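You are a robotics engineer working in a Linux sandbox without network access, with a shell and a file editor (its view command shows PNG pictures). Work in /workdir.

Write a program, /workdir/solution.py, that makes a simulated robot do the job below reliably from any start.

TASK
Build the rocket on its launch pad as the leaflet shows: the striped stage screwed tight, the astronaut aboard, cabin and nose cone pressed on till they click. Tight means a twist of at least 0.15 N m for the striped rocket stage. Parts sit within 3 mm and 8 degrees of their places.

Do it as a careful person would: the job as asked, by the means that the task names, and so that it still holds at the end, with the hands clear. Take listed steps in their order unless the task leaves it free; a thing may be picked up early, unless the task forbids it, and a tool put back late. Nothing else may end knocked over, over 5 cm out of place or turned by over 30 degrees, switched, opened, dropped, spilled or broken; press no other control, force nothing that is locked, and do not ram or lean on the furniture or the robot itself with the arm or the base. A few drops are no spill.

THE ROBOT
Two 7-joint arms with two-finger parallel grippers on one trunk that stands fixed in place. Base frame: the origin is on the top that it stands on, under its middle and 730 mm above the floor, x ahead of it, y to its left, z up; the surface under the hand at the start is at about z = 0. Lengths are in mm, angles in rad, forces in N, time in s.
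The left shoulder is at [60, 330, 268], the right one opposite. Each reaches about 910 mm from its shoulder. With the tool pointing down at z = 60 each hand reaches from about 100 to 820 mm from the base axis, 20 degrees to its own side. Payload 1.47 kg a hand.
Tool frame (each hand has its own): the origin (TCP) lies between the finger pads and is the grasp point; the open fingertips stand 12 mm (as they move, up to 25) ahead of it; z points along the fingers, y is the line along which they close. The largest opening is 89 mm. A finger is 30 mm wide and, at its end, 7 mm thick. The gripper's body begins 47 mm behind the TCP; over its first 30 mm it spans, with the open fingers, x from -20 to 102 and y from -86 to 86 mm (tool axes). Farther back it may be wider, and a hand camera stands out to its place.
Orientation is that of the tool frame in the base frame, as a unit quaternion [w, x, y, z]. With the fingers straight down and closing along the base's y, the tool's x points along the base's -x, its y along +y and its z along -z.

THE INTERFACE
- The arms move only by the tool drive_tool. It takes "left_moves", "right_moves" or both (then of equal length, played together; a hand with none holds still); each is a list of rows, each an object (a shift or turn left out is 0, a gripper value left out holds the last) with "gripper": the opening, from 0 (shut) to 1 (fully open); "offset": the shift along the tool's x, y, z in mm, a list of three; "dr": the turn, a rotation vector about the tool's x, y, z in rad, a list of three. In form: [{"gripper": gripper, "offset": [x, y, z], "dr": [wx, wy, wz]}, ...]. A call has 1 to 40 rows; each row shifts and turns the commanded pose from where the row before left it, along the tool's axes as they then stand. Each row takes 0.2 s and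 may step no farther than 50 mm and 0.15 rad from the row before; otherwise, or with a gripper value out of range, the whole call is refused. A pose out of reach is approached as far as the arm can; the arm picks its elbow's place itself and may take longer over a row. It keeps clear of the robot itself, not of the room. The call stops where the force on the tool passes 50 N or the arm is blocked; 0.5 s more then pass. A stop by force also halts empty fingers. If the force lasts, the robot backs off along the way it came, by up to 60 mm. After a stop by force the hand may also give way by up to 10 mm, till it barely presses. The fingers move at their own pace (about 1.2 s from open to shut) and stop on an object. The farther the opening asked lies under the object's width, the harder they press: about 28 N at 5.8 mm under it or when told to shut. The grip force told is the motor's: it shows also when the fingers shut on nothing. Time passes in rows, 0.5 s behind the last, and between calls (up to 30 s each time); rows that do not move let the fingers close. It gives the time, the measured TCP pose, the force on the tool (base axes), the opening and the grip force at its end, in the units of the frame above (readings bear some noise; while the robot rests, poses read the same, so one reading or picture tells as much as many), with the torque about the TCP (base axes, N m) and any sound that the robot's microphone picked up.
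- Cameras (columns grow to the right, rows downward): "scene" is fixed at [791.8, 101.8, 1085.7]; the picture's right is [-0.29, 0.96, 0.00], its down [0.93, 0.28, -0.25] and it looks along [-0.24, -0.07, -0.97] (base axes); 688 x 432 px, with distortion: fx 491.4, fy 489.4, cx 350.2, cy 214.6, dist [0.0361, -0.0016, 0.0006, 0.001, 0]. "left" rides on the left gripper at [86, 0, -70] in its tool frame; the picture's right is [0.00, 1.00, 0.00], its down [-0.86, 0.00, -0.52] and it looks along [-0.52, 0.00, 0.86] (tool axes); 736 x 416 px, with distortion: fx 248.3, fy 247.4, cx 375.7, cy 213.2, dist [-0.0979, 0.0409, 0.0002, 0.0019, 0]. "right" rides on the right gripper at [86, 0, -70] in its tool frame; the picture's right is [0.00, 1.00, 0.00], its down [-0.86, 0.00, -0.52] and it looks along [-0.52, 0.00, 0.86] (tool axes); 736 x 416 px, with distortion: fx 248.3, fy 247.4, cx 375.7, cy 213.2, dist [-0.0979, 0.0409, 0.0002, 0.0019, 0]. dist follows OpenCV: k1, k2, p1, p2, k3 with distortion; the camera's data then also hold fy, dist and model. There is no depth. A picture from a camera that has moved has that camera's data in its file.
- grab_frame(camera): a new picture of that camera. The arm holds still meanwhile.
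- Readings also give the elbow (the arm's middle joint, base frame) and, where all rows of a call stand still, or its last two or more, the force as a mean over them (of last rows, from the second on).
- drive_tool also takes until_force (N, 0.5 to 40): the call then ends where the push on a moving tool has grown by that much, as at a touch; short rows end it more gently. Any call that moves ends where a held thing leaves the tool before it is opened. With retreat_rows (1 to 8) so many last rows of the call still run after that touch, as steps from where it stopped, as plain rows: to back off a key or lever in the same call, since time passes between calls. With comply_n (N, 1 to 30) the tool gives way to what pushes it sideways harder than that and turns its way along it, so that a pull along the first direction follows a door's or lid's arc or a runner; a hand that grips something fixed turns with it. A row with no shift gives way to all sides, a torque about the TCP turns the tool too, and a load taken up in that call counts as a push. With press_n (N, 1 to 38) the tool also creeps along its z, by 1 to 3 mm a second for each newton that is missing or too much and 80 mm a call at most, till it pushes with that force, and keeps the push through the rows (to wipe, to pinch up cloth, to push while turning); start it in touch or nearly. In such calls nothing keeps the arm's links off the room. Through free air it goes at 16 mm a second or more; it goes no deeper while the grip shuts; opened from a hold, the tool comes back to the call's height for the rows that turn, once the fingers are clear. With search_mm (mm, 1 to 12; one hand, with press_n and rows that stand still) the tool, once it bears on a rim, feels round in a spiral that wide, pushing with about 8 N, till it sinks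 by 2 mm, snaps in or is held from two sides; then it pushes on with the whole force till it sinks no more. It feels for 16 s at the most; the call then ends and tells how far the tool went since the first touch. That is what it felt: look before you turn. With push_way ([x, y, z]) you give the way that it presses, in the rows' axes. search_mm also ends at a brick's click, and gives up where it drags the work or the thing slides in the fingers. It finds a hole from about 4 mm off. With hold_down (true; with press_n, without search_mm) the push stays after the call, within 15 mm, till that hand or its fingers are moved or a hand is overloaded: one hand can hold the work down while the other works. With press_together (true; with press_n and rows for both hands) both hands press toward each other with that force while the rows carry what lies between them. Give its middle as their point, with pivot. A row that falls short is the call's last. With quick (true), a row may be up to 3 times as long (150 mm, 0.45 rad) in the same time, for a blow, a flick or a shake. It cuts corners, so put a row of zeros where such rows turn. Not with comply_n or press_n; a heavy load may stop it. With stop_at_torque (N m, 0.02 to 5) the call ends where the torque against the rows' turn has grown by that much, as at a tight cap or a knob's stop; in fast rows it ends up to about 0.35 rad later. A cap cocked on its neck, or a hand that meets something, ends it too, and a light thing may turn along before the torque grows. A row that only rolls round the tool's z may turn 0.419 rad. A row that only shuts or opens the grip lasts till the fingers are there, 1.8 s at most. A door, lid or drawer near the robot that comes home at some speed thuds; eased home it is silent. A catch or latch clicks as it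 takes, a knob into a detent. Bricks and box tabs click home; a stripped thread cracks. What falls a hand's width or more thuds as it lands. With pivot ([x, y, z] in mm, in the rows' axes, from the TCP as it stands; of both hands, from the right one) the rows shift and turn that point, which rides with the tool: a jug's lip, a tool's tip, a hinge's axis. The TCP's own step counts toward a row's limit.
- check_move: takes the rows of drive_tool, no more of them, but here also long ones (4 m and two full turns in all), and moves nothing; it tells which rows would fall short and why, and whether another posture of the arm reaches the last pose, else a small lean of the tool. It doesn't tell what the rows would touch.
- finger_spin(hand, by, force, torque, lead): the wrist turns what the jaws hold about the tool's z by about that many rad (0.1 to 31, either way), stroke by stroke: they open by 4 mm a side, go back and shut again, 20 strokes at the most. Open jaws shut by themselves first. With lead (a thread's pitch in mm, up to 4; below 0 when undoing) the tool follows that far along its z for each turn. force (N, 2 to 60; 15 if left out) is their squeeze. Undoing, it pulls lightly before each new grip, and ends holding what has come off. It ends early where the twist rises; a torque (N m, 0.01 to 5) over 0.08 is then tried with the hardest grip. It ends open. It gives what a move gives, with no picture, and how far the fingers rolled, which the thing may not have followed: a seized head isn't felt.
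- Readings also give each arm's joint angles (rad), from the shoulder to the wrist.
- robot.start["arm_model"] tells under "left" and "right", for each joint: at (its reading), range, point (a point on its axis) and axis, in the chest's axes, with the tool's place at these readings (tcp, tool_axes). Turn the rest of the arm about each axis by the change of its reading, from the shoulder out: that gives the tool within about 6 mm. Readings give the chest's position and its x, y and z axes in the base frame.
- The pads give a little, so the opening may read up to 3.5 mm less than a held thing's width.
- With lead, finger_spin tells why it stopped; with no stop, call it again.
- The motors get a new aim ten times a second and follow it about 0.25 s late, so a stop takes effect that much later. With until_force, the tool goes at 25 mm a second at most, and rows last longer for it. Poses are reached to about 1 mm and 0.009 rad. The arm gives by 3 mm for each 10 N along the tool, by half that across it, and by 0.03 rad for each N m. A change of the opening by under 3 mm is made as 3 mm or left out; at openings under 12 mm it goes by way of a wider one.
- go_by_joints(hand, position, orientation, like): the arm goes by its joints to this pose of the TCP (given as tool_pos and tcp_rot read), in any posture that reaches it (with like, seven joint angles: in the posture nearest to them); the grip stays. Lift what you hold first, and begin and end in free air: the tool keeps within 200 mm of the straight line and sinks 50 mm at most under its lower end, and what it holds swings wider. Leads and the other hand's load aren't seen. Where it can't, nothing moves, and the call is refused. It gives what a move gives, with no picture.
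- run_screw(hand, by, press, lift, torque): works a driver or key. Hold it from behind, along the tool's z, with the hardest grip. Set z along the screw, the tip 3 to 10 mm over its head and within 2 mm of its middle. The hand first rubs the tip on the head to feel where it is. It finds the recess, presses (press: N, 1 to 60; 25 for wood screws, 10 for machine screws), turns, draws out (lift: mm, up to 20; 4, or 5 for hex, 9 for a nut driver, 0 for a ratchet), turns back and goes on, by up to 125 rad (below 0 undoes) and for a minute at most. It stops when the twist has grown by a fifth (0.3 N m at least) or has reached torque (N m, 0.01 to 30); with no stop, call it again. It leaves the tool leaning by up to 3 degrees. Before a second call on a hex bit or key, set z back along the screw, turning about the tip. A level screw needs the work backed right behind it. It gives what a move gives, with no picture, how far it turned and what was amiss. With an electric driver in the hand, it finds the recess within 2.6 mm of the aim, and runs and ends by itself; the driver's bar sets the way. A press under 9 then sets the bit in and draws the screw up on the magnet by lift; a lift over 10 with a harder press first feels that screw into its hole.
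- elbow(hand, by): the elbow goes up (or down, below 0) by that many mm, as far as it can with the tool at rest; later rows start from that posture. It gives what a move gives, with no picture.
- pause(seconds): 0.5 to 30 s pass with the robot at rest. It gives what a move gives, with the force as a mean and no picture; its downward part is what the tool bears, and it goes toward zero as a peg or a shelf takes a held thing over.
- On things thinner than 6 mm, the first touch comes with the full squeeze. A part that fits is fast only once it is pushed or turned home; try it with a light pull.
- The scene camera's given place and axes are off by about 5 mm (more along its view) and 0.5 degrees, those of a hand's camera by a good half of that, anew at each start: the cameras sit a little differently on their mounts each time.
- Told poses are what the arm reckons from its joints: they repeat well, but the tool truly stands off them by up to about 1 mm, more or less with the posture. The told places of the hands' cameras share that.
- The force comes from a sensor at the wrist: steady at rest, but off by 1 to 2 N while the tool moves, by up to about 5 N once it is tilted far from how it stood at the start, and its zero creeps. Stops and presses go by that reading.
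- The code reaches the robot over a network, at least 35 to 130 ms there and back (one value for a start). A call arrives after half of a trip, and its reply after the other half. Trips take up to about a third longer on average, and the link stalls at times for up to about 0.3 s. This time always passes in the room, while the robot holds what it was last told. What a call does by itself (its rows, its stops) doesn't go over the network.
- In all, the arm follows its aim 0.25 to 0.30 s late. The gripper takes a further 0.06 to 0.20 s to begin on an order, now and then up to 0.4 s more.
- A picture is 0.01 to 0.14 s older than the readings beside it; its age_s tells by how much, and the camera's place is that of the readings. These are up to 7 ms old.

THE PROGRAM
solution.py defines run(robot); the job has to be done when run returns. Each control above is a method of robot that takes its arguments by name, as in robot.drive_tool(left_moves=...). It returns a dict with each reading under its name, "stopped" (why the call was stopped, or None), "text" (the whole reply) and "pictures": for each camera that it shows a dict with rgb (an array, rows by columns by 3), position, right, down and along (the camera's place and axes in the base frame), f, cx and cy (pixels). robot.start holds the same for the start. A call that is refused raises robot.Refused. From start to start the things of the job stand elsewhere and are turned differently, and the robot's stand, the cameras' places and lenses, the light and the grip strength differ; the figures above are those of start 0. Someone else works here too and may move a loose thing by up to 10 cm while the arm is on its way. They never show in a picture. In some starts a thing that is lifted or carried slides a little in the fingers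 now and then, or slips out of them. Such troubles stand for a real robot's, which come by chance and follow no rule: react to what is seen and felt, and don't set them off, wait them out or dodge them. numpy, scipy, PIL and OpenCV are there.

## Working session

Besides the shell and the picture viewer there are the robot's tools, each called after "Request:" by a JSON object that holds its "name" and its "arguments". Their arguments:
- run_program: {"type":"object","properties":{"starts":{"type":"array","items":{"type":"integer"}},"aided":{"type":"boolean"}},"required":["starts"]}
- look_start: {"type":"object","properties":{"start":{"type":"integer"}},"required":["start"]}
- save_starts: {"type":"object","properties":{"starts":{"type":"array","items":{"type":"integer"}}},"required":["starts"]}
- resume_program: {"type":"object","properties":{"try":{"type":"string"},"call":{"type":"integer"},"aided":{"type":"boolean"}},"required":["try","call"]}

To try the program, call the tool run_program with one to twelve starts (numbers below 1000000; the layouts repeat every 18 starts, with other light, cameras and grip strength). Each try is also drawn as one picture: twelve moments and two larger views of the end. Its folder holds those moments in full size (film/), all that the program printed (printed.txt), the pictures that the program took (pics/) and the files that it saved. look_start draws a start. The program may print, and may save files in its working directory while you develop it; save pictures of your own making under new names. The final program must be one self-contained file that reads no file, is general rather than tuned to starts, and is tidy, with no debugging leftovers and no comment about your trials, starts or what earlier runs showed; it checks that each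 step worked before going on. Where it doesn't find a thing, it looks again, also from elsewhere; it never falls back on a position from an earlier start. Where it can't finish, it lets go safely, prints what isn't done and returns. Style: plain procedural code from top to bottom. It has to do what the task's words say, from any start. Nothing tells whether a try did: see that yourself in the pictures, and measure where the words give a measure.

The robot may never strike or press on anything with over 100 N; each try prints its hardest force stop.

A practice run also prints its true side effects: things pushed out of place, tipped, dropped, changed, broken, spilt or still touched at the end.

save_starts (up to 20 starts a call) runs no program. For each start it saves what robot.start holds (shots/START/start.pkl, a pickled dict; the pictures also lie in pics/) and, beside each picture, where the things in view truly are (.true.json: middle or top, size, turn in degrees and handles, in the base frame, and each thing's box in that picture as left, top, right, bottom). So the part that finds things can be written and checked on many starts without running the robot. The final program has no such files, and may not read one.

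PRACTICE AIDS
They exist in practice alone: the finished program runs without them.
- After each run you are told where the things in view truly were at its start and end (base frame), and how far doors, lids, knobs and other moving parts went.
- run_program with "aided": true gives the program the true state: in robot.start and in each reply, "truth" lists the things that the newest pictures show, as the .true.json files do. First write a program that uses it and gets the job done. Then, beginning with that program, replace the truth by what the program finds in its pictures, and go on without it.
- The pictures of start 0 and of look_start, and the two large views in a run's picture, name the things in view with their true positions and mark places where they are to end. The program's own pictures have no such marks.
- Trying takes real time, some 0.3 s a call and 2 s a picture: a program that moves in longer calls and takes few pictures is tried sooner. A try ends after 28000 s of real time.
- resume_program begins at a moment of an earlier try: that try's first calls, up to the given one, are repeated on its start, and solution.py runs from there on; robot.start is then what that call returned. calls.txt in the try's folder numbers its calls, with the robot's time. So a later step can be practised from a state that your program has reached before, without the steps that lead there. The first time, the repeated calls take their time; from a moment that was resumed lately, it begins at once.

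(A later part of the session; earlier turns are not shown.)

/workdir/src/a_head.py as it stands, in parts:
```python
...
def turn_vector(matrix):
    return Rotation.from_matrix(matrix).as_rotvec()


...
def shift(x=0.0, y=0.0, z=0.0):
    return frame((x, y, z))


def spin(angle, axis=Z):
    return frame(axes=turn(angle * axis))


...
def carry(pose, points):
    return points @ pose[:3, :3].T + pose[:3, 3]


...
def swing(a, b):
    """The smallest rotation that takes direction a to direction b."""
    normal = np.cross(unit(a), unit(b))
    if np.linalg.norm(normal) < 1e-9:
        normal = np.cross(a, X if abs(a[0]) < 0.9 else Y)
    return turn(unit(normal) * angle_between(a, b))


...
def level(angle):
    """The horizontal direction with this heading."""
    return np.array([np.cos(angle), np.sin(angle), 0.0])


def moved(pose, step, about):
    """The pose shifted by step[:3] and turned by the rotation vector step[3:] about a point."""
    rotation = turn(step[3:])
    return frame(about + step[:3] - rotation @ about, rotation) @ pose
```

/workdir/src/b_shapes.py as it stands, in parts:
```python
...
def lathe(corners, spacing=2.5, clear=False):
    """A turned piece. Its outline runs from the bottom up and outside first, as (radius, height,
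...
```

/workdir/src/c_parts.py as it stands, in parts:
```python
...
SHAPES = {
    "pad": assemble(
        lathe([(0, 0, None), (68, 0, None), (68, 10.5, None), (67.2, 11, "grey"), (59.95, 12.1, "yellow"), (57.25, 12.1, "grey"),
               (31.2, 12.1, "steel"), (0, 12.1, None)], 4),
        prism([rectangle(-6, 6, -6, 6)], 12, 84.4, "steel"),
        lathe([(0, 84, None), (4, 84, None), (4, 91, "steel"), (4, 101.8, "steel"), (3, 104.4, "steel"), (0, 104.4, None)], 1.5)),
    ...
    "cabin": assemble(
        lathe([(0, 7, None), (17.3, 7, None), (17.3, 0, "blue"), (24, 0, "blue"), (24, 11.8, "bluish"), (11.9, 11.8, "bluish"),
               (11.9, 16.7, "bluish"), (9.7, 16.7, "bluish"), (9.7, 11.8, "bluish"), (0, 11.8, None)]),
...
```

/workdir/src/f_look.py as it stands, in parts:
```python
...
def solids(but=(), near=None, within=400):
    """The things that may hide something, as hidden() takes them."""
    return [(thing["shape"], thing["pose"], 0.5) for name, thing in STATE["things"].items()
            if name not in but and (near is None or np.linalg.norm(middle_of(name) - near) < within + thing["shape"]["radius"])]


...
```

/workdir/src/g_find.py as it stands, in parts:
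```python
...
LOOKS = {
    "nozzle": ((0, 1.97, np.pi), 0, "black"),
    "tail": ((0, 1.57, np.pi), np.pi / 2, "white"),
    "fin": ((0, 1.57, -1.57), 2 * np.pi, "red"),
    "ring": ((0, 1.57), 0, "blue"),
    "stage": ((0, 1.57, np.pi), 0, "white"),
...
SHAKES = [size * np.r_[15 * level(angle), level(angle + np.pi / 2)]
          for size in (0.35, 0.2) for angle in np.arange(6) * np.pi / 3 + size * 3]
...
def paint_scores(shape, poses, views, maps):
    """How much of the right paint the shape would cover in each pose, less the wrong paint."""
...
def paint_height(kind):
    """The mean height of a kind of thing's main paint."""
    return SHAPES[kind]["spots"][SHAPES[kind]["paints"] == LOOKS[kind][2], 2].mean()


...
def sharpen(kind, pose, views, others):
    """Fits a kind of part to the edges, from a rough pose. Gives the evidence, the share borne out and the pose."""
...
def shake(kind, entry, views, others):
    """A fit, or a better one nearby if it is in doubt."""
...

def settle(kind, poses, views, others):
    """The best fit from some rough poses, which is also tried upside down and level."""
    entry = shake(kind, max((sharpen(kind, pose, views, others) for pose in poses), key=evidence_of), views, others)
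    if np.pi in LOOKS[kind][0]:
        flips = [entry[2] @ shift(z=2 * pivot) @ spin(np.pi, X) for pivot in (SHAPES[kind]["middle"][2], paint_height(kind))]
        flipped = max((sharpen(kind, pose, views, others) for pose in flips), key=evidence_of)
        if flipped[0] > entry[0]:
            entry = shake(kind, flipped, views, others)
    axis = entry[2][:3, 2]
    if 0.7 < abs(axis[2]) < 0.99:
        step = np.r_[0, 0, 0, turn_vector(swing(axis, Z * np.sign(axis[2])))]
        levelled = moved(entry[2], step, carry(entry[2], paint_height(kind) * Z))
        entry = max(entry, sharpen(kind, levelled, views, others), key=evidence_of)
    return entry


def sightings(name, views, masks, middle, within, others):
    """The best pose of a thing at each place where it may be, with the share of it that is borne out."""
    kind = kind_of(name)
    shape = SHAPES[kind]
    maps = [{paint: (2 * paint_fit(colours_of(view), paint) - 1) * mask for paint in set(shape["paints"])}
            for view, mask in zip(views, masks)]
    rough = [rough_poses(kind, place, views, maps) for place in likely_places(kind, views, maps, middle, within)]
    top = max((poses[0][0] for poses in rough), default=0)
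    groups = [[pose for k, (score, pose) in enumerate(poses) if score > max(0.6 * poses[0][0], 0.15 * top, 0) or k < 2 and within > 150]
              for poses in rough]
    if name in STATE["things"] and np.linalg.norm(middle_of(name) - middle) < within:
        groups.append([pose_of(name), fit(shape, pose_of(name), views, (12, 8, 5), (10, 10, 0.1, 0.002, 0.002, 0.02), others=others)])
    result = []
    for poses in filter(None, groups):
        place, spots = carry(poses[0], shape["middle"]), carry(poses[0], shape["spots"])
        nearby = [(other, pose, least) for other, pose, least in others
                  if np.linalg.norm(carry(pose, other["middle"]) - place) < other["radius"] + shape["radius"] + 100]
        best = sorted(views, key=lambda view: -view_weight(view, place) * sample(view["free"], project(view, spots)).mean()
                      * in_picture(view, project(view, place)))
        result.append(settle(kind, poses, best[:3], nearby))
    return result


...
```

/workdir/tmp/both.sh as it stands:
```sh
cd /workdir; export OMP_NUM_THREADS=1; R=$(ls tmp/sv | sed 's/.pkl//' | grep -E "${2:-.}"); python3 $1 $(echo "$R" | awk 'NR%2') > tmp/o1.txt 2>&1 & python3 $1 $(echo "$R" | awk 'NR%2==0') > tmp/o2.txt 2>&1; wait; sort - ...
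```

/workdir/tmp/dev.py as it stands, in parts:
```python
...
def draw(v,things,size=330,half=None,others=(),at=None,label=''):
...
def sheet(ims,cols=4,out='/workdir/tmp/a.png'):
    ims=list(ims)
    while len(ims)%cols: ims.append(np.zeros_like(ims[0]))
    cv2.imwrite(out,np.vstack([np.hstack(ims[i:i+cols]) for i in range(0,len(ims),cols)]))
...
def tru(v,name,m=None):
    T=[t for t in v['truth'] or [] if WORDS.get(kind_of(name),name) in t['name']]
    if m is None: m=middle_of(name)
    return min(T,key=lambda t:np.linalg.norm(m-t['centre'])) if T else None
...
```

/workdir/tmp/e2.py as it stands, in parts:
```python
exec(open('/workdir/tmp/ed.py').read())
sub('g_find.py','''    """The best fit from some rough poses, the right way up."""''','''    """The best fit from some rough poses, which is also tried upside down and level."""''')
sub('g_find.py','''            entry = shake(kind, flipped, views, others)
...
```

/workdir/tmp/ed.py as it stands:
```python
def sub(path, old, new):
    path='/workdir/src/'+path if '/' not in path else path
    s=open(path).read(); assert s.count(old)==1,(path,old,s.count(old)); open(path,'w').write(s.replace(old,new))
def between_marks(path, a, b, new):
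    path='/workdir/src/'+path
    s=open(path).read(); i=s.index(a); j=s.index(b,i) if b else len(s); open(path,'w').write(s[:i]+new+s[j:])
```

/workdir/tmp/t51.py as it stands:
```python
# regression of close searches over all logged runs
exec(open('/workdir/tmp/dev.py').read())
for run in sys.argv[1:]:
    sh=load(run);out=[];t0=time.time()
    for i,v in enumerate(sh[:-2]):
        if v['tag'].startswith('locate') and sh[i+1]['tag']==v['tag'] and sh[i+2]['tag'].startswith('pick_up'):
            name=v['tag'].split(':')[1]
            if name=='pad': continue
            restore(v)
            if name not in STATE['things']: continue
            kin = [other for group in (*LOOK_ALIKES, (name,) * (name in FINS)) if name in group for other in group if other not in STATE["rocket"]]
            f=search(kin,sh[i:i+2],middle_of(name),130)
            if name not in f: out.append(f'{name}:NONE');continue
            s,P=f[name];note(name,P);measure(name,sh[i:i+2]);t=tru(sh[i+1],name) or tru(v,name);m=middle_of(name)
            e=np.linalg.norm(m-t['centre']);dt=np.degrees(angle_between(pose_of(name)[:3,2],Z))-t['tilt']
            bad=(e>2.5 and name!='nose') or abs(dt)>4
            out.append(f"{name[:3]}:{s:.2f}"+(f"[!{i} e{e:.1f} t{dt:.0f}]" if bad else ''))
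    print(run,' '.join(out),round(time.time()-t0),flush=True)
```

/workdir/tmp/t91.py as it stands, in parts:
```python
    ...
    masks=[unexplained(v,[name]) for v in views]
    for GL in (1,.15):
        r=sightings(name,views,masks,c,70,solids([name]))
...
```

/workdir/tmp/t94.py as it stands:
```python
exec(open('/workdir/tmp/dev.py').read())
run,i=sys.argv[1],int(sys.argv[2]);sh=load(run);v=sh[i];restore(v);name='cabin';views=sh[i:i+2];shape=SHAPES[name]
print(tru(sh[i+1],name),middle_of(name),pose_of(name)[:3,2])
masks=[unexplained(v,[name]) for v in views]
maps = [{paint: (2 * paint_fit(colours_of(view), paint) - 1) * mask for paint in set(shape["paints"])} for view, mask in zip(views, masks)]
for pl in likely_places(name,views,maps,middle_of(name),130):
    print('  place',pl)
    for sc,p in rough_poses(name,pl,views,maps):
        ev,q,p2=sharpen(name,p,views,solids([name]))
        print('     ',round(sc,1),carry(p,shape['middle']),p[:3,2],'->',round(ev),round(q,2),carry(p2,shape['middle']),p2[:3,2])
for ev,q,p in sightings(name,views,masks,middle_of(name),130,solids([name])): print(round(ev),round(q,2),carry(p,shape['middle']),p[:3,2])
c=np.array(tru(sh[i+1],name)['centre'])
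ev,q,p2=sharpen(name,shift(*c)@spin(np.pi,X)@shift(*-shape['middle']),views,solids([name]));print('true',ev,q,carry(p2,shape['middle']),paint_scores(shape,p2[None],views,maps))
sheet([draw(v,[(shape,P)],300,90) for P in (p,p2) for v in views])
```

View /workdir/tmp/a.png

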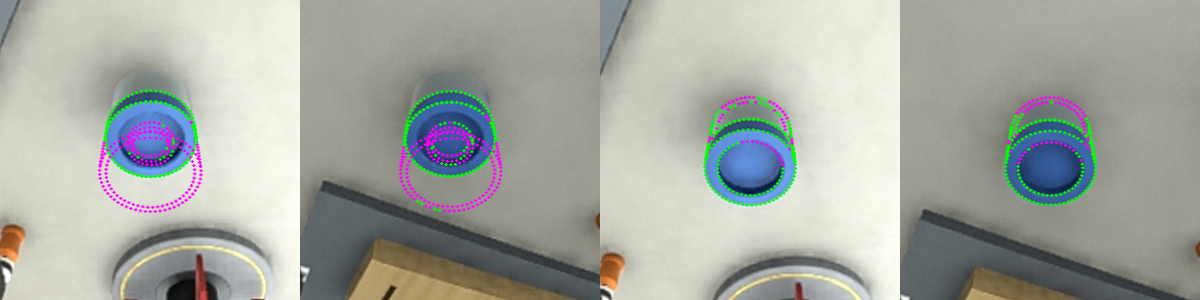

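```bash
cd /workdir; export OMP_NUM_THREADS=1; python3 - <<'E'
exec(open('tmp/ed.py').read())
sub('c_parts.py','lathe([(0, 7, None), (17.3, 7, None)','lathe([(0, 7, "blue"), (17.3, 7, None)')
between_marks('g_find.py','def settle(','def sightings(','''def levelled(kind, entry, views, others):
    """A fit, or a better one that leans less."""
    axis = entry[2][:3, 2]
    if not 0.7 < abs(axis[2]) < 0.99:
        return entry
    step = np.r_[0, 0, 0, turn_vector(swing(axis, Z * np.sign(axis[2])))]
    return max(entry, sharpen(kind, moved(entry[2], step, carry(entry[2], paint_height(kind) * Z)), views, others), key=evidence_of)


def settle(kind, poses, views, others):
    """The best fit from some rough poses, which is also tried level and upside down."""
    entry = max((sharpen(kind, pose, views, others) for pose in poses), key=evidence_of)
    entry = levelled(kind, shake(kind, entry, views, others), views, others)
    if np.pi in LOOKS[kind][0]:
        flips = [entry[2] @ shift(z=2 * pivot) @ spin(np.pi, X) for pivot in (SHAPES[kind]["middle"][2], paint_height(kind))]
        flipped = max((sharpen(kind, pose, views, others) for pose in flips), key=evidence_of)
        if flipped[0] > entry[0]:
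            entry = levelled(kind, shake(kind, flipped, views, others), views, others)
    return entry


''')
E
python3 tmp/t94.py 032_start36 100 & python3 tmp/t94.py 029_start36 95 > tmp/o1.txt; wait; cat tmp/o1.txt; sed -i 's/for GL in (1,.15)/for GL in (1,)/' tmp/t91.py; bash tmp/both.sh tmp/t91.py | awk '{printf "%s; ", $0}'
```

```text
{'name': 'rocket cabin', 'centre': [596.0, 123.0, 20.0], 'size': [48.0, 48.0, 40.0], 'yaw': 151.0, 'tilt': 180, 'foot_top_z': [0.0, 40.0]} [596.86 120.83  39.5 ] [ 0.01 -0.4   0.92]
  place [588.2  123.91  10.15]
      125.4 [591.45 126.73  35.2 ] [-0.07  0.3   0.95] -> -15 0.16 [593.33 127.55  36.06] [-0.04  0.25  0.97]
      119.8 [600.72 117.64  31.68] [ 0.63 -0.55  0.55] -> -35 0.14 [601.16 117.94  30.6 ] [ 0.71 -0.43  0.56]
      117.4 [602.65 121.5   31.21] [ 0.86 -0.22  0.46] -> -14 0.17 [604.94 121.75  35.2 ] [ 0.84 -0.25  0.49]
      99.2 [596.28 130.65  26.65] [0.49 0.86 0.16] -> -36 0.14 [596.45 129.76  26.77] [0.61 0.77 0.21]
      98.9 [593.38 129.22  29.41] [0.17 0.93 0.34] -> -18 0.16 [594.05 127.94  27.65] [0.28 0.87 0.41]
73 0.28 [597.33 122.15  37.45] [ 0.4  -0.16  0.9 ]
208 0.55 [596.45 122.3   20.9 ] [ 0.01 -0.01 -1.  ]
true 207.57369677472212 0.5546352006624565 [596.43 122.27  20.9 ] [109.78]
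{'name': 'rocket cabin', 'centre': [613.0, 151.0, 20.0], 'size': [48.0, 48.0, 40.0], 'yaw': 156.0, 'tilt': 180, 'foot_top_z': [0.0, 40.0]} [613.97 150.44  36.08] [ 0.12 -0.2   0.97]
  place [605.31 153.52  10.15]
      154.7 [621.15 149.44  33.9 ] [ 0.83 -0.2   0.52] -> -11 0.17 [621.98 149.22  37.76] [ 0.82 -0.24  0.52]
      145.0 [610.4  150.94  27.86] [0.29 0.09 0.95] -> 17 0.2 [610.17 150.15  26.51] [0.37 0.14 0.92]
      126.2 [613.49 160.06  27.99] [0.4  0.9  0.17] -> -45 0.13 [613.79 159.43  28.22] [0.4  0.88 0.25]
      124.2 [610.25 157.93  30.44] [0.18 0.87 0.46] -> -32 0.14 [612.32 158.04  31.48] [0.23 0.83 0.51]
      122.5 [612.34 152.23  25.1 ] [-0.19  0.09 -0.98] -> 178 0.51 [613.56 151.97  21.9 ] [-0.02  0.02 -1.  ]
178 0.51 [613.56 151.97  21.9 ] [-0.02  0.02 -1.  ]
195 0.53 [614.04 151.64  21.84] [ 0.01  0.   -1.  ]
true 194.49185653165858 0.5361426783231318 [614.04 151.61  21.85] [125.27]
016_start18 0 0.46 1/0; 016_start19 0 0.46 1/1; 016_start20 0 0.56 1/2; 016_start21 18 0.47 1/1; 016_start22 0 0.38 3/6; 016_start23 0 0.33 1/1; 016_start24 16 0.44 1/1; 016_start25 0 0.46 2/0; 016_start26 0 0.47 1/1; 017_start27 0 0.30 1/5; 017_start28 0 0.41 1/2; 017_start29 0 0.42 2/3; 017_start30 17 0.40 1/2; 017_start31 21 0.39 1/2; 017_start32 19 0.35 6/-16; 017_start33 24 0.21 6/-21?; 017_start34 0 0.40 1/1; 017_start35 23 0.36 1/2; 018_start19 0 0.46 2/3; 018_start21 18 0.46 2/-3; 020_start22 0 0.34 2/6; 020_start23 0 0.35 1/1; 022_start24 16 0.46 1/3; 022_start25 0 0.44 2/1; 023_start42 16 0.45 2/1; 023_start44 0 0.43 1/4; 023_start45 0 0.42 1/4; 023_start47 0 0.45 0/5; 024_start26 0 0.46 1/5; 024_start27 0 0.31 1/7; 024_start28 0 0.42 1/1; 024_start29 0 0.45 2/3; 025_start30 17 0.40 2/4; 025_start31 21 0.36 1/2; 025_start32 19 0.42 1/1; 025_start33 24 0.31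 1/3; 025_start34 0 0.40 1/2; 025_start35 23 0.36 1/4; 025_start37 0 0.39 2/5; 025_start65 0 0.41 1/7; 029_start39 18 0.46 3/1; 032_start36 0 0.47 1/1; 032_start38 0 0.44 8/2; 032_start40 0 0.45 0/0; 032_start41 0 0.41 1/1; 032_start43 0 0.42 1/3; 032_start46 0 0.39 2/2; 038_start209 0 0.37 1/7; 038_start210 17 0.34 2/4; 038_start247 21 0.51 1/1; 038_start274 0 0.44 1/1; 039_start103 21 0.47 1/4; 039_start229 21 0.45 1/1; 039_start232 0 0.30 2/2; 039_start250 0 0.40 0/4; 039_start266 19 0.37 2/2; 039_start271 0 0.42 1/5; 
```

```bash
cd /workdir; cat src/z_dev.py; cat build.sh; cat tmp/sum.sh; export OMP_NUM_THREADS=1; ls runs | grep -E '^(024|025|029|032_start(36|41))' | xargs -P2 -n1 timeout 280 python3 tmp/t51.py 2>&1 | grep -oE '^0[0-9]+_start[0-9]+|[a-z]+:NONE|[a-z]+:0\.[0-3][0-9]|[a-z]+:[0-9.]+\[![0-9]+ e([4-9]|[0-9][0-9])[^]]*\]|[a-z]+:[0-9.]+\[![0-9]+ e[0-9.]+ t-?([4-9]|[0-9][0-9]+)\]' | tr '\n' ' '
```

```text
# ---- development wrapper (not part of the final program)
import pickle, time as _time, traceback, os, sys
np.set_printoptions(precision=2, suppress=True, linewidth=200)
_SHOTS = []
_snap = snap
def snap(camera, tag=''):
    r = STATE["robot"].grab_frame(camera=camera); pic = r["pictures"][camera]
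    f = sys._getframe(1); tag = f.f_code.co_name
    while tag in ('look_round', 'sight_on_rocket', 'look_closely'): f = f.f_back; tag = f.f_code.co_name
    _SHOTS.append(dict(pic, tag=tag + ':' + _STEP[0], hand=camera, gap={h: finger_gap(h) for h in HANDS}, truth=r.get('truth'),
                       things={n: t['pose'].copy() for n, t in STATE['things'].items()}, held=dict(STATE['held']), time=STATE['now']['time_s'],
                       inhand={n: t['in hand'].copy() for n, t in STATE['things'].items() if 'in hand' in t}, rocket=list(STATE['rocket']), table=dict(STATE['table']),
                       cal={k: v.copy() for k, v in STATE['mount error'].items()}, aim={h: told_pose(h) for h in HANDS}, joints={h: joint_angles(h) for h in HANDS}, arms=STATE['arms'], chest=STATE['chest']))
    if r.get('truth'): STATE['truth'] = r['truth']; _watch(r['truth'], camera)
    return make_view(pic, camera)
_LAST = {}
def _watch(truth, camera):
    for t in truth:
        if 'centre' not in t: continue
        c = np.array(t['centre'], float); key = t['name']
        if 'fin' in key and 'board' not in key or [u['name'] for u in truth].count(key) > 1 or 'plug' in key: continue
        if key in _LAST and np.linalg.norm(c - _LAST[key]) > 4 and _WORDS.get(kind_of(_STEP[0]), '?') not in key: print('TRUTH moved', key, _LAST[key], c, 'at', STATE['now']['time_s'], 'step', _STEP[0])
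        _LAST[key] = c
    n = STATE['held'].get(camera)
    if n:
        T = [t for t in truth if _WORDS[kind_of(n)] in t['name']]
        if T:
            p = told_pose(camera) @ STATE['things'][n]['in hand']; m = carry(p, SHAPES[kind_of(n)]['middle'])
            t = min(T, key=lambda t: np.linalg.norm(m - t['centre'])); d = told_pose(camera)[:3, :3].T @ (t['centre'] - m); dt = t['tilt'] - np.degrees(np.arccos(np.clip(p[2, 2], -1, 1)))
            print('TRUTH slid' if np.linalg.norm(d) > 4 or abs(dt) > 4 else '   truth in hand', n, d.round(1), 'dtilt', round(dt, 1))
_act = act
def act(control, **a):
    try: return _act(control, **a)
    finally:
        r = STATE['now']
        h = a.get('hand') or ('left' if 'left_moves' in a else 'right')
        extra = [l for l in r['text'].split('\n') if not l.startswith(('time_s', 'left_', 'right_', 'chest', 'left joints', 'right joints', 'hardest', 'stops so'))]
        extra = [l for l in extra if 'as much as was asked' not in l and 'torque grew by the amount' not in l]
        if extra or VERBOSE:
            print('   .', r['time_s'], control, h, {k: v for k, v in a.items() if 'moves' not in k and k not in ('hand', 'position', 'orientation', 'like')} or '', r[h + '_tool_pos'], 'F', r[h + '_wrist_force'], 'gap', r[h + '_finger_gap'], ' | '.join(extra)[:330])
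VERBOSE = False
_STEP = ['']
_WORDS = dict(pad='launch pad', nozzle='nozzle', tail='tail', ring='locking', fin='rocket fin', astronaut='astro', stage='stage', cabin='cabin', nose='nose', leaflet='leaflet')
def _vs_truth(name, pose):
    m = carry(pose, SHAPES[kind_of(name)]['middle'])
    T = [t for t in STATE.get('truth') or [] if _WORDS.get(kind_of(name), name) in t['name']]
    s = f"at {m.round(1)} tilt {np.degrees(np.arccos(np.clip(pose[2, 2], -1, 1))):.0f}"
    if not T: return s
    t = min(T, key=lambda t: np.linalg.norm(m - t['centre']))
    return s + f" | truth off {(m - t['centre']).round(1)} tilt {t['tilt']} dyaw {np.degrees(wrap(heading(pose[:3, 0]) - np.radians(t['yaw']), (np.pi / 2 if name == 'pad' else FURNITURE[name] if name in FURNITURE else LOOKS[kind_of(name)][1]) or 1e-9)):.1f}"
_search = search
def search(names, views, middle, within):
    r = _search(names, views, middle, within)
    for n in names: print('   search', n, len(views), within, f'{r[n][0]:.2f} {_vs_truth(n, r[n][1])}' if n in r else 'none')
    return r
_find_furniture = find_furniture
def find_furniture(name, views, *a, **k):
    r = _find_furniture(name, views, *a, **k)
    print('   furniture', name, len(views), f'{edge_share(SHAPES[name], pose_of(name), views, solids([name])):.2f} {_vs_truth(name, pose_of(name))}' if r else 'none')
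    return r
_do_step = do_step
def do_step(step, name):
    k = STEPS.index((step, name))
    if k < STATE.get('resume at', 0): return True
    STATE['resume at'] = k
    if not STATE.pop('just resumed', False): checkpoint(f'{k} {step.__name__} {name}')
    _STEP[0] = name
    if k >= STOP_AT: raise Trouble('dev stop')
    return _do_step(step, name)
STOP_AT = 99
LIMIT = 3000
def checkpoint(tag):
    os.makedirs('/workdir/ckpt', exist_ok=True)
    act('pause', seconds=0.5)
    keep = {k: v for k, v in STATE.items() if k not in ('robot', 'now', 'truth')}
    keep['things'] = {n: {k: v for k, v in t.items() if k not in ('shape', 'views')} for n, t in STATE['things'].items()}
    pickle.dump(keep, open('/workdir/ckpt/%s.pkl' % _key(STATE['now']), 'wb'))
    print('==', tag, 'time', STATE['now']['time_s'], 'call', _CALLS[0], 'real', round(_time.time() - _T0[0]), 'shots', len(_SHOTS), flush=True)
def _key(r):
    return '%.1f_%.0f_%.0f' % (r['time_s'], r['left_tool_pos'][0], r['right_tool_pos'][0])
_survey = survey
def survey():
    robot = STATE['robot']
    if robot.start['time_s'] < 1:
        _survey(); print('   leaflet', _vs_truth('leaflet', pose_of('leaflet'))); print('   pad', _vs_truth('pad', pose_of('pad')), {k: np.r_[v[:3, 3], turn_vector(v[:3, :3]) * 1000].round(1).tolist() for k, v in STATE['mount error'].items()}); return
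    import glob
    files = glob.glob('/workdir/ckpt/*.pkl')
    parts = lambda f: [float(x) for x in os.path.basename(f)[:-4].split('_')]
    off = lambda f: abs(parts(f)[0] - robot.start['time_s']) + abs(parts(f)[1] - robot.start['left_tool_pos'][0]) + abs(parts(f)[2] - robot.start['right_tool_pos'][0])
    print('resumed', min(files, key=off), off(min(files, key=off)))
    STATE.update(pickle.load(open(min(files, key=off), 'rb')), robot=robot, now=robot.start)
    STATE['just resumed'] = True
    for n, t in STATE['things'].items(): t['shape'] = SHAPES[t['kind']]
_CALLS = [0]; _T0 = [0]
class _Counting:
    def __init__(self, robot): self.robot, self.start = robot, robot.start
    def __getattr__(self, name):
        f = getattr(self.robot, name)
        if name == 'Refused': return f
        def call(**a):
            _CALLS[0] += 1
            if _time.time() - _T0[0] > LIMIT: raise RuntimeError('dev time limit')
            return f(**a)
        return call
def show(tag, pose, ref=None):
    p = pose if ref is None else inverse(ref) @ pose
    print('  ', tag, p[:3, 3], 'deg', np.degrees(turn_vector(p[:3, :3])))
_run = run
def run(robot):
    t0 = _T0[0] = _time.time(); c0 = _time.process_time()
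    log = open('log.txt', 'w', buffering=1); out = sys.stdout; sys.stdout = log
    try: _run(_Counting(robot))
    except Exception: traceback.print_exc(file=log)
    finally:
        pickle.dump(_SHOTS, open('shots.pkl', 'wb'))
        print('real', round(_time.time() - t0), 'cpu', round(_time.process_time() - c0), 'MB', __import__('resource').getrusage(0).ru_maxrss // 1024, 'pictures', len(_SHOTS), 'sim', STATE['now']['time_s'])
        sys.stdout = out; log.close()
        print(''.join(l for l in open('log.txt') if not l.startswith(('  ', '=='))))
#!/bin/bash
# build.sh [patch file]  -> solution.py (dev) ; "build.sh final" leaves the dev wrapper and "# DEV" lines out
cd /workdir
if [ "$1" = final ]; then cat src/[a-m]_*.py | grep -v '# DEV$' > solution.py
else cat src/[a-m]_*.py src/z_dev.py $1 > solution.py; fi
python3 -m py_compile solution.py && wc -l solution.py
#!/bin/bash
# short digest of a run's logs
for f in /workdir/runs/$1*/log.txt; do echo "#### $f"; grep -v '^   \(track\|truth in\|in hand\|pixels\|pad moved\|guide\|roll\|stage from\|search\|seat check\|over seat\|gripped\|mounting\|press\|left\|tighten\|last look\)' $f | sed 's/^== \([0-9]*\) .* time \([0-9]*\).* call \([0-9]*\).*/[\1 t\2 c\3]/' | tr '\n' '~' | sed 's/\]~\[/][/g' | tr '~' '\n' | cut -c1-${2:-230}; done
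024_start26 024_start27 024_start28 024_start29 025_start31 025_start30 025_start33 cab:0.23[!79 e9.0 t-9] 025_start34 025_start35 ast:0.45[!87 e4.0 t0] 025_start32 fin:0.48[!51 e4.2 t-0] 025_start37 025_start65 029_start36 ast:0.48[!121 e5.5 t0] 029_start38 029_start39 029_start40 029_start41 032_start41 032_start36 
```

```bash
cd /workdir; export OMP_NUM_THREADS=1; python3 - <<'E'
s=open('tmp/t94.py').read();s=s[:s.index("ev,q,p2=sharpen(name,shift(*c)")]
s+='''
r=[sharpen(name,shift(*c)@spin(np.radians(tru(sh[i+1],name)['tilt']),level(a))@shift(*-shape['middle']),views,solids([name])) for a in np.arange(12)*np.pi/6]
ev,q,p2=max(r,key=evidence_of);print('true',ev,q,carry(p2,shape['middle']),p2[:3,2],paint_scores(shape,p2[None],views,maps))
sheet([draw(v,[(shape,P)],400,70) for P in (p,p2) for v in views])
'''
open('tmp/t95.py','w').write(s)
E
python3 tmp/t95.py 025_start33 79
```

```text
{'name': 'rocket cabin', 'centre': [605.0, 522.0, 28.0], 'size': [48.0, 48.0, 40.0], 'yaw': -102.0, 'tilt': 24, 'foot_top_z': [-1.0, 57.0]} [608.47 509.46  19.68] [0.05 0.84 0.54]
  place [599.81 516.46  10.15]
      130.6 [599.63 515.01  25.61] [-0.22 -0.05  0.97] -> 0 0.19 [600.94 515.51  21.35] [-0.11 -0.03  0.99]
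      120.8 [612.77 521.51  31.18] [0.57 0.48 0.67] -> -2 0.18 [610.4  521.27  27.71] [0.5  0.44 0.75]
      117.7 [618.08 513.6   31.16] [ 0.8  -0.16  0.58] -> -33 0.1 [616.54 511.55  24.37] [ 0.73 -0.22  0.65]
      115.7 [615.83 519.8   31.07] [0.77 0.27 0.58] -> -56 0.11 [615.53 519.52  30.66] [0.76 0.27 0.59]
      110.5 [614.02 508.53  31.08] [ 0.63 -0.53  0.57] -> 5 0.17 [611.77 509.41  26.13] [ 0.53 -0.54  0.66]
39 0.23 [605.59 516.75  20.3 ] [0.23 0.07 0.97]
1 0.05 [605.56 510.24  19.47] [ 0.06 -0.83 -0.56]
true 165.37141312824699 0.40976561117786986 [604.88 522.17  29.6 ] [0.01 0.42 0.91] [133.21]
```

View /workdir/tmp/a.png

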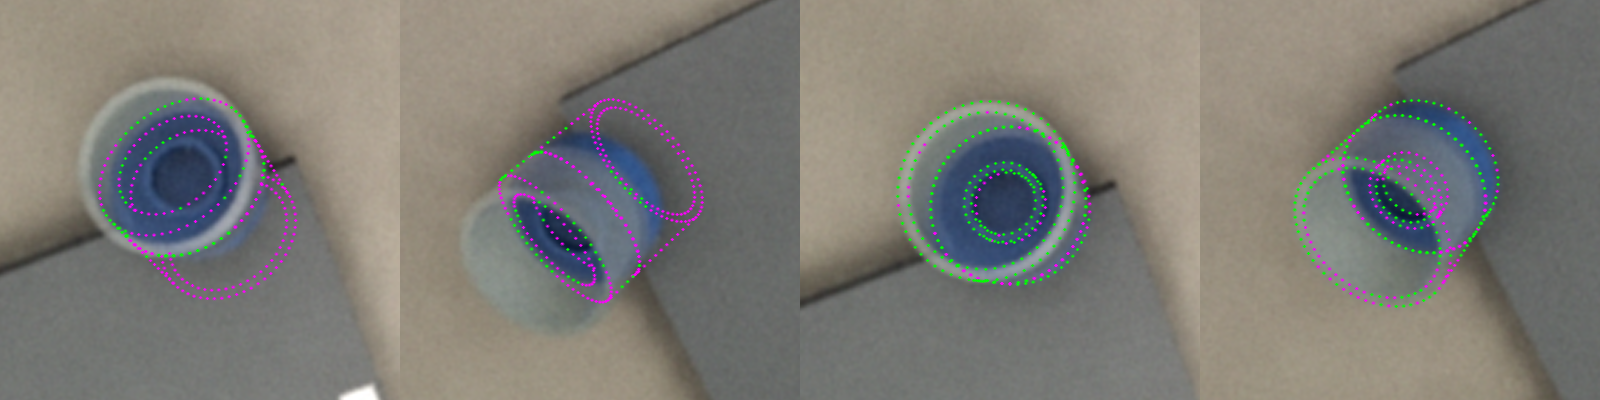

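```bash
cd /workdir; export OMP_NUM_THREADS=1; python3 - <<'E'
exec(open('tmp/ed.py').read())
between_marks('g_find.py','def shake(','def levelled(','''def shake(kind, entry, views, others):
    """A fit, or a better one nearby if it is in doubt."""
    for sure in (0.45, 0.33, 0.33):
        before = entry
        for step in SHAKES:
            if 0.06 < entry[1] < sure:
                pose = moved(entry[2], step, carry(entry[2], SHAPES[kind]["middle"]))
                entry = max(entry, sharpen(kind, pose, views, others), key=evidence_of)
        if entry is before:
            break
    return entry


''')
E
python3 tmp/t95.py 025_start33 79 | tail -3;  bash tmp/both.sh tmp/t87.py 'start(209|103|33|35)$'; bash build.sh
```

```text
146 0.39 [604.54 522.07  27.98] [0.02 0.39 0.92]
1 0.05 [605.56 510.24  19.47] [ 0.06 -0.83 -0.56]
true 165.37141312824699 0.40976561117786986 [604.88 522.17  29.6 ] [0.01 0.42 0.91] [133.21]
017_start33 nozz 0.66 1/0 | stag 0.54 0/-0 | tail 0.53 1/0 | cabi 0.25 1/3 | ring 0.59 1/1 | nose 0.47 1/-1 | astr 0.40 1/0 38s
017_start35 nozz 0.66 1/0 | stag 0.57 1/1 | tail 0.53 0/1 | cabi 0.36 1/2 | ring 0.68 1/1 | nose 0.57 1/-0 | astr 0.47 1/1 47s
025_start33 nozz 0.65 1/2 | stag 0.59 0/-0 | tail 0.52 1/0 | cabi 0.31 1/3 | ring 0.59 1/1 | nose 0.62 1/0 | astr 0.47 1/0 45s
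025_start35 nozz 0.69 0/1 | stag 0.58 1/1 | tail 0.52 0/0 | cabi 0.36 1/4 | ring 0.69 0/1 | nose 0.56 1/-1 | astr 0.46 1/2 51s
038_start209 nozz 0.46 4/121? | stag 0.54 1/0 | tail 0.52 1/0 | cabi 0.37 1/7 | ring 0.65 0/2 | nose 0.57 2/-1 | astr 0.31 1/1 72s
039_start103 nozz 0.74 0/1 | stag 0.41 0/-6 | tail 0.51 1/0 | cabi 0.47 1/4 | ring 0.68 1/1 | nose 0.45 19/-107!! | astr 0.20 1/1 51s
2260 solution.py
```

```bash
cd /workdir; cp -r src old/src_2400
```

```text
(no output)
```

Request:
{"name": "run_program", "arguments": {"starts": [103,210,104,33,209,250], "aided": true}}

```text
start 103: the program ran to its end; ended at 952 s after 530 calls; force stops 0; side effects: none; picture: runs/040_start103/film.png
truly, at the start (base frame, mm): launch pad middle [446.0, -51.0, 52.0], turned 165.0 degrees; rocket nozzle middle [426.0, -355.0, 24.0], turned -13.0 degrees; slotted tail section middle [366.0, -494.0, 29.0], turned 103.0 degrees; locking ring middle [599.0, -431.0, 17.0], turned 157.0 degrees; rocket fin middle [537.0, 172.0, 43.0], turned 78.0 degrees; rocket fin middle [488.0, 182.0, 43.0], turned 78.0 degrees; rocket fin middle [440.0, 193.0, 43.0], turned 78.0 degrees; rocket fin middle [391.0, 204.0, 43.0], turned 78.0 degrees; astronaut figure middle [526.0, 67.0, 23.0], turned 96.0 degrees; striped rocket stage middle [642.0, -307.0, 34.0], turned -52.0 degrees; rocket cabin middle [652.0, 269.0, 27.0], turned -164.0 degrees; nose cone middle [433.0, 437.0, 20.0], turned 93.0 degrees; hull board middle [477.0, -355.0, 6.0], turned 90.0 degrees; fin board middle [487.0, 245.0, 17.0], turned 78.0 degrees; toy rocket leaflet middle [182.0, -45.0, 133.0], turned 93.0 degrees
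truly, at the end (base frame, mm): launch pad middle [445.0, -51.0, 52.0], turned 166.0 degrees; rocket nozzle middle [445.0, -51.0, 24.0], turned 33.0 degrees; slotted tail section middle [445.0, -51.0, 58.0], turned -104.0 degrees; locking ring middle [445.0, -50.0, 85.0], turned -126.0 degrees; rocket fin middle [453.0, -16.0, 49.0], turned 76.0 degrees; rocket fin middle [410.0, -42.0, 49.0], turned 166.0 degrees; rocket fin middle [437.0, -86.0, 49.0], turned -104.0 degrees; rocket fin middle [480.0, -59.0, 49.0], turned -14.0 degrees; striped rocket stage middle [445.0, -51.0, 118.0], turned -80.0 degrees; rocket cabin middle [445.0, -51.0, 160.0], turned 141.0 degrees; nose cone middle [445.0, -51.0, 208.0], turned 21.0 degrees; hull board middle [478.0, -355.0, 6.0], turned 90.0 degrees; green test lead middle [380.0, 490.0, 3.0]; green lead plug middle [280.0, 452.0, 7.0], turned 90.0 degrees; green lead plug middle [281.0, 528.0, 7.0], turned 90.0 degrees; orange lead plug middle [282.0, 588.0, 7.0], turned 90.0 degrees
TRUTH slid nose [-0.7  0.4  4.4] dtilt 0.3
Not done: nothing
real 1874 cpu 230 MB 357 pictures 104 sim 951.6

start 210: the program ran to its end; ended at 896 s after 501 calls; force stops 0; side effects: none; picture: runs/040_start210/film.png
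truly, at the start (base frame, mm): launch pad middle [450.0, -32.0, 52.0], turned 125.0 degrees; rocket nozzle middle [512.0, -485.0, 20.0], turned 153.0 degrees; slotted tail section middle [639.0, -353.0, 27.0], turned 143.0 degrees; locking ring middle [384.0, -224.0, 17.0], turned 138.0 degrees; rocket fin middle [586.0, 252.0, 43.0], turned 100.0 degrees; rocket fin middle [537.0, 244.0, 43.0], turned 100.0 degrees; rocket fin middle [488.0, 236.0, 43.0], turned 100.0 degrees; rocket fin middle [438.0, 227.0, 43.0], turned 100.0 degrees; astronaut figure middle [655.0, 121.0, 23.0], turned -166.0 degrees; striped rocket stage middle [588.0, -131.0, 29.0], turned -175.0 degrees; rocket cabin middle [656.0, 425.0, 26.0], turned -60.0 degrees; nose cone middle [485.0, 108.0, 20.0], turned -35.0 degrees; fin board middle [512.0, 302.0, 17.0], turned 100.0 degrees; toy rocket leaflet middle [198.0, -2.0, 133.0], turned 93.0 degrees; hull board middle [471.0, -350.0, 6.0], turned 85.0 degrees
truly, at the end (base frame, mm): launch pad middle [450.0, -32.0, 52.0], turned 125.0 degrees; rocket nozzle middle [450.0, -31.0, 24.0], turned -69.0 degrees; slotted tail section middle [450.0, -32.0, 58.0], turned -145.0 degrees; locking ring middle [449.0, -32.0, 85.0], turned 150.0 degrees; rocket fin middle [430.0, -2.0, 49.0], turned 125.0 degrees; rocket fin middle [479.0, -11.0, 49.0], turned 35.0 degrees; rocket fin middle [420.0, -52.0, 49.0], turned -145.0 degrees; rocket fin middle [470.0, -61.0, 49.0], turned -55.0 degrees; striped rocket stage middle [450.0, -32.0, 118.0], turned -176.0 degrees; rocket cabin middle [450.0, -32.0, 160.0], turned -109.0 degrees; nose cone middle [450.0, -32.0, 208.0], turned 100.0 degrees; toy rocket leaflet middle [198.0, -2.0, 133.0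], turned 93.0 degrees; green test lead middle [381.0, 540.0, 3.0]; green lead plug middle [281.0, 502.0, 7.0], turned 90.0 degrees; hull board middle [471.0, -350.0, 6.0], turned 85.0 degrees; fin board middle [512.0, 302.0, 17.0], turned 99.0 degrees
Not done: nothing
real 1848 cpu 227 MB 357 pictures 99 sim 895.6

start 104: the program ran to its end; ended at 1693 s after 825 calls; force stops 0; side effects: none; picture: runs/040_start104/film.png
truly, at the start (base frame, mm): launch pad middle [385.0, 80.0, 52.0], turned 26.0 degrees; rocket nozzle middle [353.0, -248.0, 20.0], turned -108.0 degrees; slotted tail section middle [90.0, -117.0, 34.0], turned -136.0 degrees; locking ring middle [183.0, -262.0, 17.0], turned -169.0 degrees; rocket fin middle [639.0, 156.0, 43.0], turned 46.0 degrees; rocket fin middle [603.0, 191.0, 43.0], turned 46.0 degrees; rocket fin middle [567.0, 225.0, 43.0], turned 46.0 degrees; rocket fin middle [531.0, 259.0, 43.0], turned 46.0 degrees; astronaut figure middle [776.0, 121.0, 23.0], turned -135.0 degrees; striped rocket stage middle [262.0, -96.0, 41.0], turned 85.0 degrees; rocket cabin middle [671.0, 56.0, 26.0], turned -66.0 degrees; nose cone middle [736.0, 444.0, 20.0], turned -82.0 degrees; toy rocket leaflet middle [228.0, 256.0, 133.0], turned 41.0 degrees; fin board middle [635.0, 245.0, 17.0], turned 46.0 degrees; hull board middle [222.0, -164.0, 6.0], turned 41.0 degrees
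truly, at the end (base frame, mm): launch pad middle [384.0, 81.0, 52.0], turned 27.0 degrees; rocket nozzle middle [385.0, 81.0, 24.0], turned -9.0 degrees; slotted tail section middle [385.0, 81.0, 58.0], turned -153.0 degrees; locking ring middle [384.0, 81.0, 85.0], turned -91.0 degrees; rocket fin middle [353.0, 65.0, 49.0], turned -153.0 degrees; rocket fin middle [417.0, 97.0, 49.0], turned 27.0 degrees; rocket fin middle [401.0, 49.0, 49.0], turned -63.0 degrees; astronaut figure middle [384.0, 82.0, 175.0], turned 9.0 degrees; striped rocket stage middle [384.0, 81.0, 118.0], turned 95.0 degrees; rocket cabin middle [384.0, 81.0, 160.0], turned -179.0 degrees; nose cone middle [384.0, 81.0, 208.0], turned 28.0 degrees; toy rocket leaflet middle [246.0, 243.0, 133.0], turned 43.0 degrees; fin board middle [634.0, 245.0, 17.0], turned 46.0 degrees
put_on tail: the left hand can't bring the tail to the rocket
no free place for the tail
put_on tail: the left hand can't bring the tail to the rocket
no free place for the tail
put_on tail: the left hand can't bring the tail to the rocket
no free place for the tail
put_on ring: the ring did not come to stand
put_on ring: the ring did not come to stand
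TRUTH moved toy rocket leaflet [228. 256. 133.] [246. 243. 133.] at 1613.6 step nose
Not done: nothing
real 2874 cpu 545 MB 422 pictures 153 sim 1692.5

start 33: the program ran to its end; ended at 992 s after 567 calls; force stops 0; side effects: none; picture: runs/040_start33/film.png
truly, at the start (base frame, mm): launch pad middle [436.0, 56.0, 52.0], turned -148.0 degrees; rocket nozzle middle [356.0, -307.0, 24.0], turned -95.0 degrees; slotted tail section middle [434.0, -221.0, 34.0], turned 48.0 degrees; locking ring middle [468.0, -370.0, 14.0], turned 161.0 degrees; rocket fin middle [554.0, 330.0, 43.0], turned 87.0 degrees; rocket fin middle [504.0, 332.0, 43.0], turned 87.0 degrees; rocket fin middle [454.0, 335.0, 43.0], turned 87.0 degrees; rocket fin middle [404.0, 337.0, 43.0], turned 87.0 degrees; astronaut figure middle [638.0, 118.0, 23.0], turned -33.0 degrees; striped rocket stage middle [576.0, -56.0, 24.0], turned -18.0 degrees; rocket cabin middle [605.0, 522.0, 28.0], turned -101.0 degrees; nose cone middle [465.0, 545.0, 23.0], turned 0.0 degrees; toy rocket leaflet middle [190.0, 42.0, 133.0], turned 89.0 degrees; fin board middle [492.0, 394.0, 17.0], turned 87.0 degrees; hull board middle [480.0, -240.0, 6.0], turned 89.0 degrees
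truly, at the end (base frame, mm): launch pad middle [436.0, 56.0, 52.0], turned -147.0 degrees; rocket nozzle middle [436.0, 56.0, 24.0], turned -56.0 degrees; slotted tail section middle [436.0, 56.0, 58.0], turned 124.0 degrees; locking ring middle [436.0, 56.0, 85.0], turned -62.0 degrees; rocket fin middle [416.0, 86.0, 49.0], turned 124.0 degrees; rocket fin middle [466.0, 75.0, 49.0], turned 34.0 degrees; rocket fin middle [406.0, 36.0, 49.0], turned -146.0 degrees; rocket fin middle [456.0, 26.0, 49.0], turned -56.0 degrees; striped rocket stage middle [436.0, 56.0, 118.0], turned -122.0 degrees; rocket cabin middle [436.0, 56.0, 160.0], turned -77.0 degrees; nose cone middle [436.0, 56.0, 208.0], turned -78.0 degrees; hull board middle [480.0, -240.0, 6.0], turned 89.0 degrees; toy rocket leaflet middle [190.0, 42.0, 133.0], turned 89.0 degrees; fin board middle [492.0, 394.0, 17.0], turned 87.0 degrees
TRUTH moved nose cone [465. 545.  23.] [461. 547.  22.] at 230.7 step fin 1
Not done: nothing
real 1997 cpu 253 MB 357 pictures 109 sim 992.2

start 209: the program ran to its end; ended at 949 s after 574 calls; force stops 0; side effects: none; picture: runs/040_start209/film.png
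truly, at the start (base frame, mm): launch pad middle [462.0, -52.0, 52.0], turned 132.0 degrees; rocket nozzle middle [647.0, -424.0, 19.0], turned -77.0 degrees; slotted tail section middle [508.0, -307.0, 34.0], turned 173.0 degrees; locking ring middle [523.0, -466.0, 17.0], turned -25.0 degrees; rocket fin middle [560.0, 187.0, 43.0], turned 88.0 degrees; rocket fin middle [510.0, 189.0, 43.0], turned 88.0 degrees; rocket fin middle [460.0, 190.0, 43.0], turned 88.0 degrees; rocket fin middle [410.0, 191.0, 43.0], turned 88.0 degrees; astronaut figure middle [194.0, 226.0, 23.0], turned -58.0 degrees; striped rocket stage middle [375.0, -197.0, 29.0], turned 129.0 degrees; rocket cabin middle [440.0, 344.0, 32.0], turned -52.0 degrees; nose cone middle [593.0, 107.0, 25.0], turned 22.0 degrees; hull board middle [488.0, -381.0, 6.0], turned 97.0 degrees; fin board middle [497.0, 250.0, 17.0], turned 88.0 degrees; toy rocket leaflet middle [192.0, -35.0, 133.0], turned 93.0 degrees
truly, at the end (base frame, mm): launch pad middle [462.0, -53.0, 52.0], turned 132.0 degrees; rocket nozzle middle [462.0, -53.0, 24.0], turned -109.0 degrees; slotted tail section middle [462.0, -53.0, 58.0], turned -139.0 degrees; locking ring middle [462.0, -53.0, 85.0], turned 39.0 degrees; rocket fin middle [438.0, -26.0, 49.0], turned 131.0 degrees; rocket fin middle [489.0, -29.0, 49.0], turned 41.0 degrees; rocket fin middle [435.0, -76.0, 49.0], turned -139.0 degrees; rocket fin middle [485.0, -80.0, 49.0], turned -49.0 degrees; striped rocket stage middle [462.0, -53.0, 118.0], turned 144.0 degrees; rocket cabin middle [462.0, -53.0, 160.0], turned -86.0 degrees; nose cone middle [462.0, -53.0, 208.0], turned 36.0 degrees; hull board middle [488.0, -381.0, 6.0], turned 97.0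 degrees; green test lead middle [381.0, 490.0, 3.0]; green lead plug middle [281.0, 452.0, 7.0], turned 90.0 degrees; toy rocket leaflet middle [192.0, -35.0, 133.0], turned 93.0 degrees; green lead plug middle [281.0, 528.0, 7.0], turned 90.0 degrees
TRUTH slid nose [-0.4  0.3 -0.8] dtilt -6.2
Not done: nothing
real 1974 cpu 272 MB 357 pictures 109 sim 949.1

start 250: the program ran to its end; ended at 950 s after 547 calls; force stops 0; side effects: none; picture: runs/040_start250/film.png
truly, at the start (base frame, mm): launch pad middle [455.0, 6.0, 52.0], turned 93.0 degrees; rocket nozzle middle [543.0, -163.0, 24.0], turned 14.0 degrees; slotted tail section middle [458.0, -335.0, 34.0], turned 123.0 degrees; locking ring middle [632.0, 1.0, 5.0], turned -168.0 degrees; rocket fin middle [551.0, 275.0, 43.0], turned 84.0 degrees; rocket fin middle [501.0, 280.0, 43.0], turned 84.0 degrees; rocket fin middle [451.0, 285.0, 43.0], turned 84.0 degrees; rocket fin middle [401.0, 290.0, 43.0], turned 84.0 degrees; astronaut figure middle [586.0, 118.0, 23.0], turned 166.0 degrees; striped rocket stage middle [467.0, -85.0, 29.0], turned -179.0 degrees; rocket cabin middle [392.0, 150.0, 20.0], turned -92.0 degrees; nose cone middle [335.0, 526.0, 20.0], turned -178.0 degrees; fin board middle [492.0, 342.0, 17.0], turned 84.0 degrees; toy rocket leaflet middle [180.0, -2.0, 133.0], turned 93.0 degrees; hull board middle [505.0, -247.0, 6.0], turned 85.0 degrees; green lead plug middle [280.0, 552.0, 7.0], turned 90.0 degrees
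truly, at the end (base frame, mm): launch pad middle [455.0, 5.0, 52.0], turned 93.0 degrees; rocket nozzle middle [454.0, 5.0, 24.0], turned 64.0 degrees; slotted tail section middle [455.0, 5.0, 58.0], turned -176.0 degrees; locking ring middle [455.0, 6.0, 85.0], turned 154.0 degrees; rocket fin middle [452.0, 41.0, 49.0], turned 94.0 degrees; rocket fin middle [419.0, 2.0, 49.0], turned -176.0 degrees; rocket fin middle [491.0, 8.0, 49.0], turned 4.0 degrees; rocket fin middle [457.0, -30.0, 49.0], turned -86.0 degrees; striped rocket stage middle [455.0, 5.0, 118.0], turned -12.0 degrees; rocket cabin middle [455.0, 5.0, 160.0], turned -116.0 degrees; nose cone middle [455.0, 5.0, 208.0], turned 79.0 degrees; toy rocket leaflet middle [180.0, -2.0, 133.0], turned 93.0 degrees; fin board middle [492.0, 342.0, 17.0], turned 84.0 degrees; hull board middle [505.0, -247.0, 6.0], turned 85.0 degrees
TRUTH moved striped rocket stage [467. -85.  29.] [467. -86.  64.] at 162.5 step pad
TRUTH moved striped rocket stage [467. -86.  64.] [ 421. -190.   70.] at 169.2 step pad
TRUTH moved striped rocket stage [ 421. -190.   70.] [ 425. -185.   41.] at 183.1 step nozzle
put_on nozzle: the nozzle is no longer where it was
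Not done: nothing
real 2016 cpu 331 MB 357 pictures 109 sim 950.1
```

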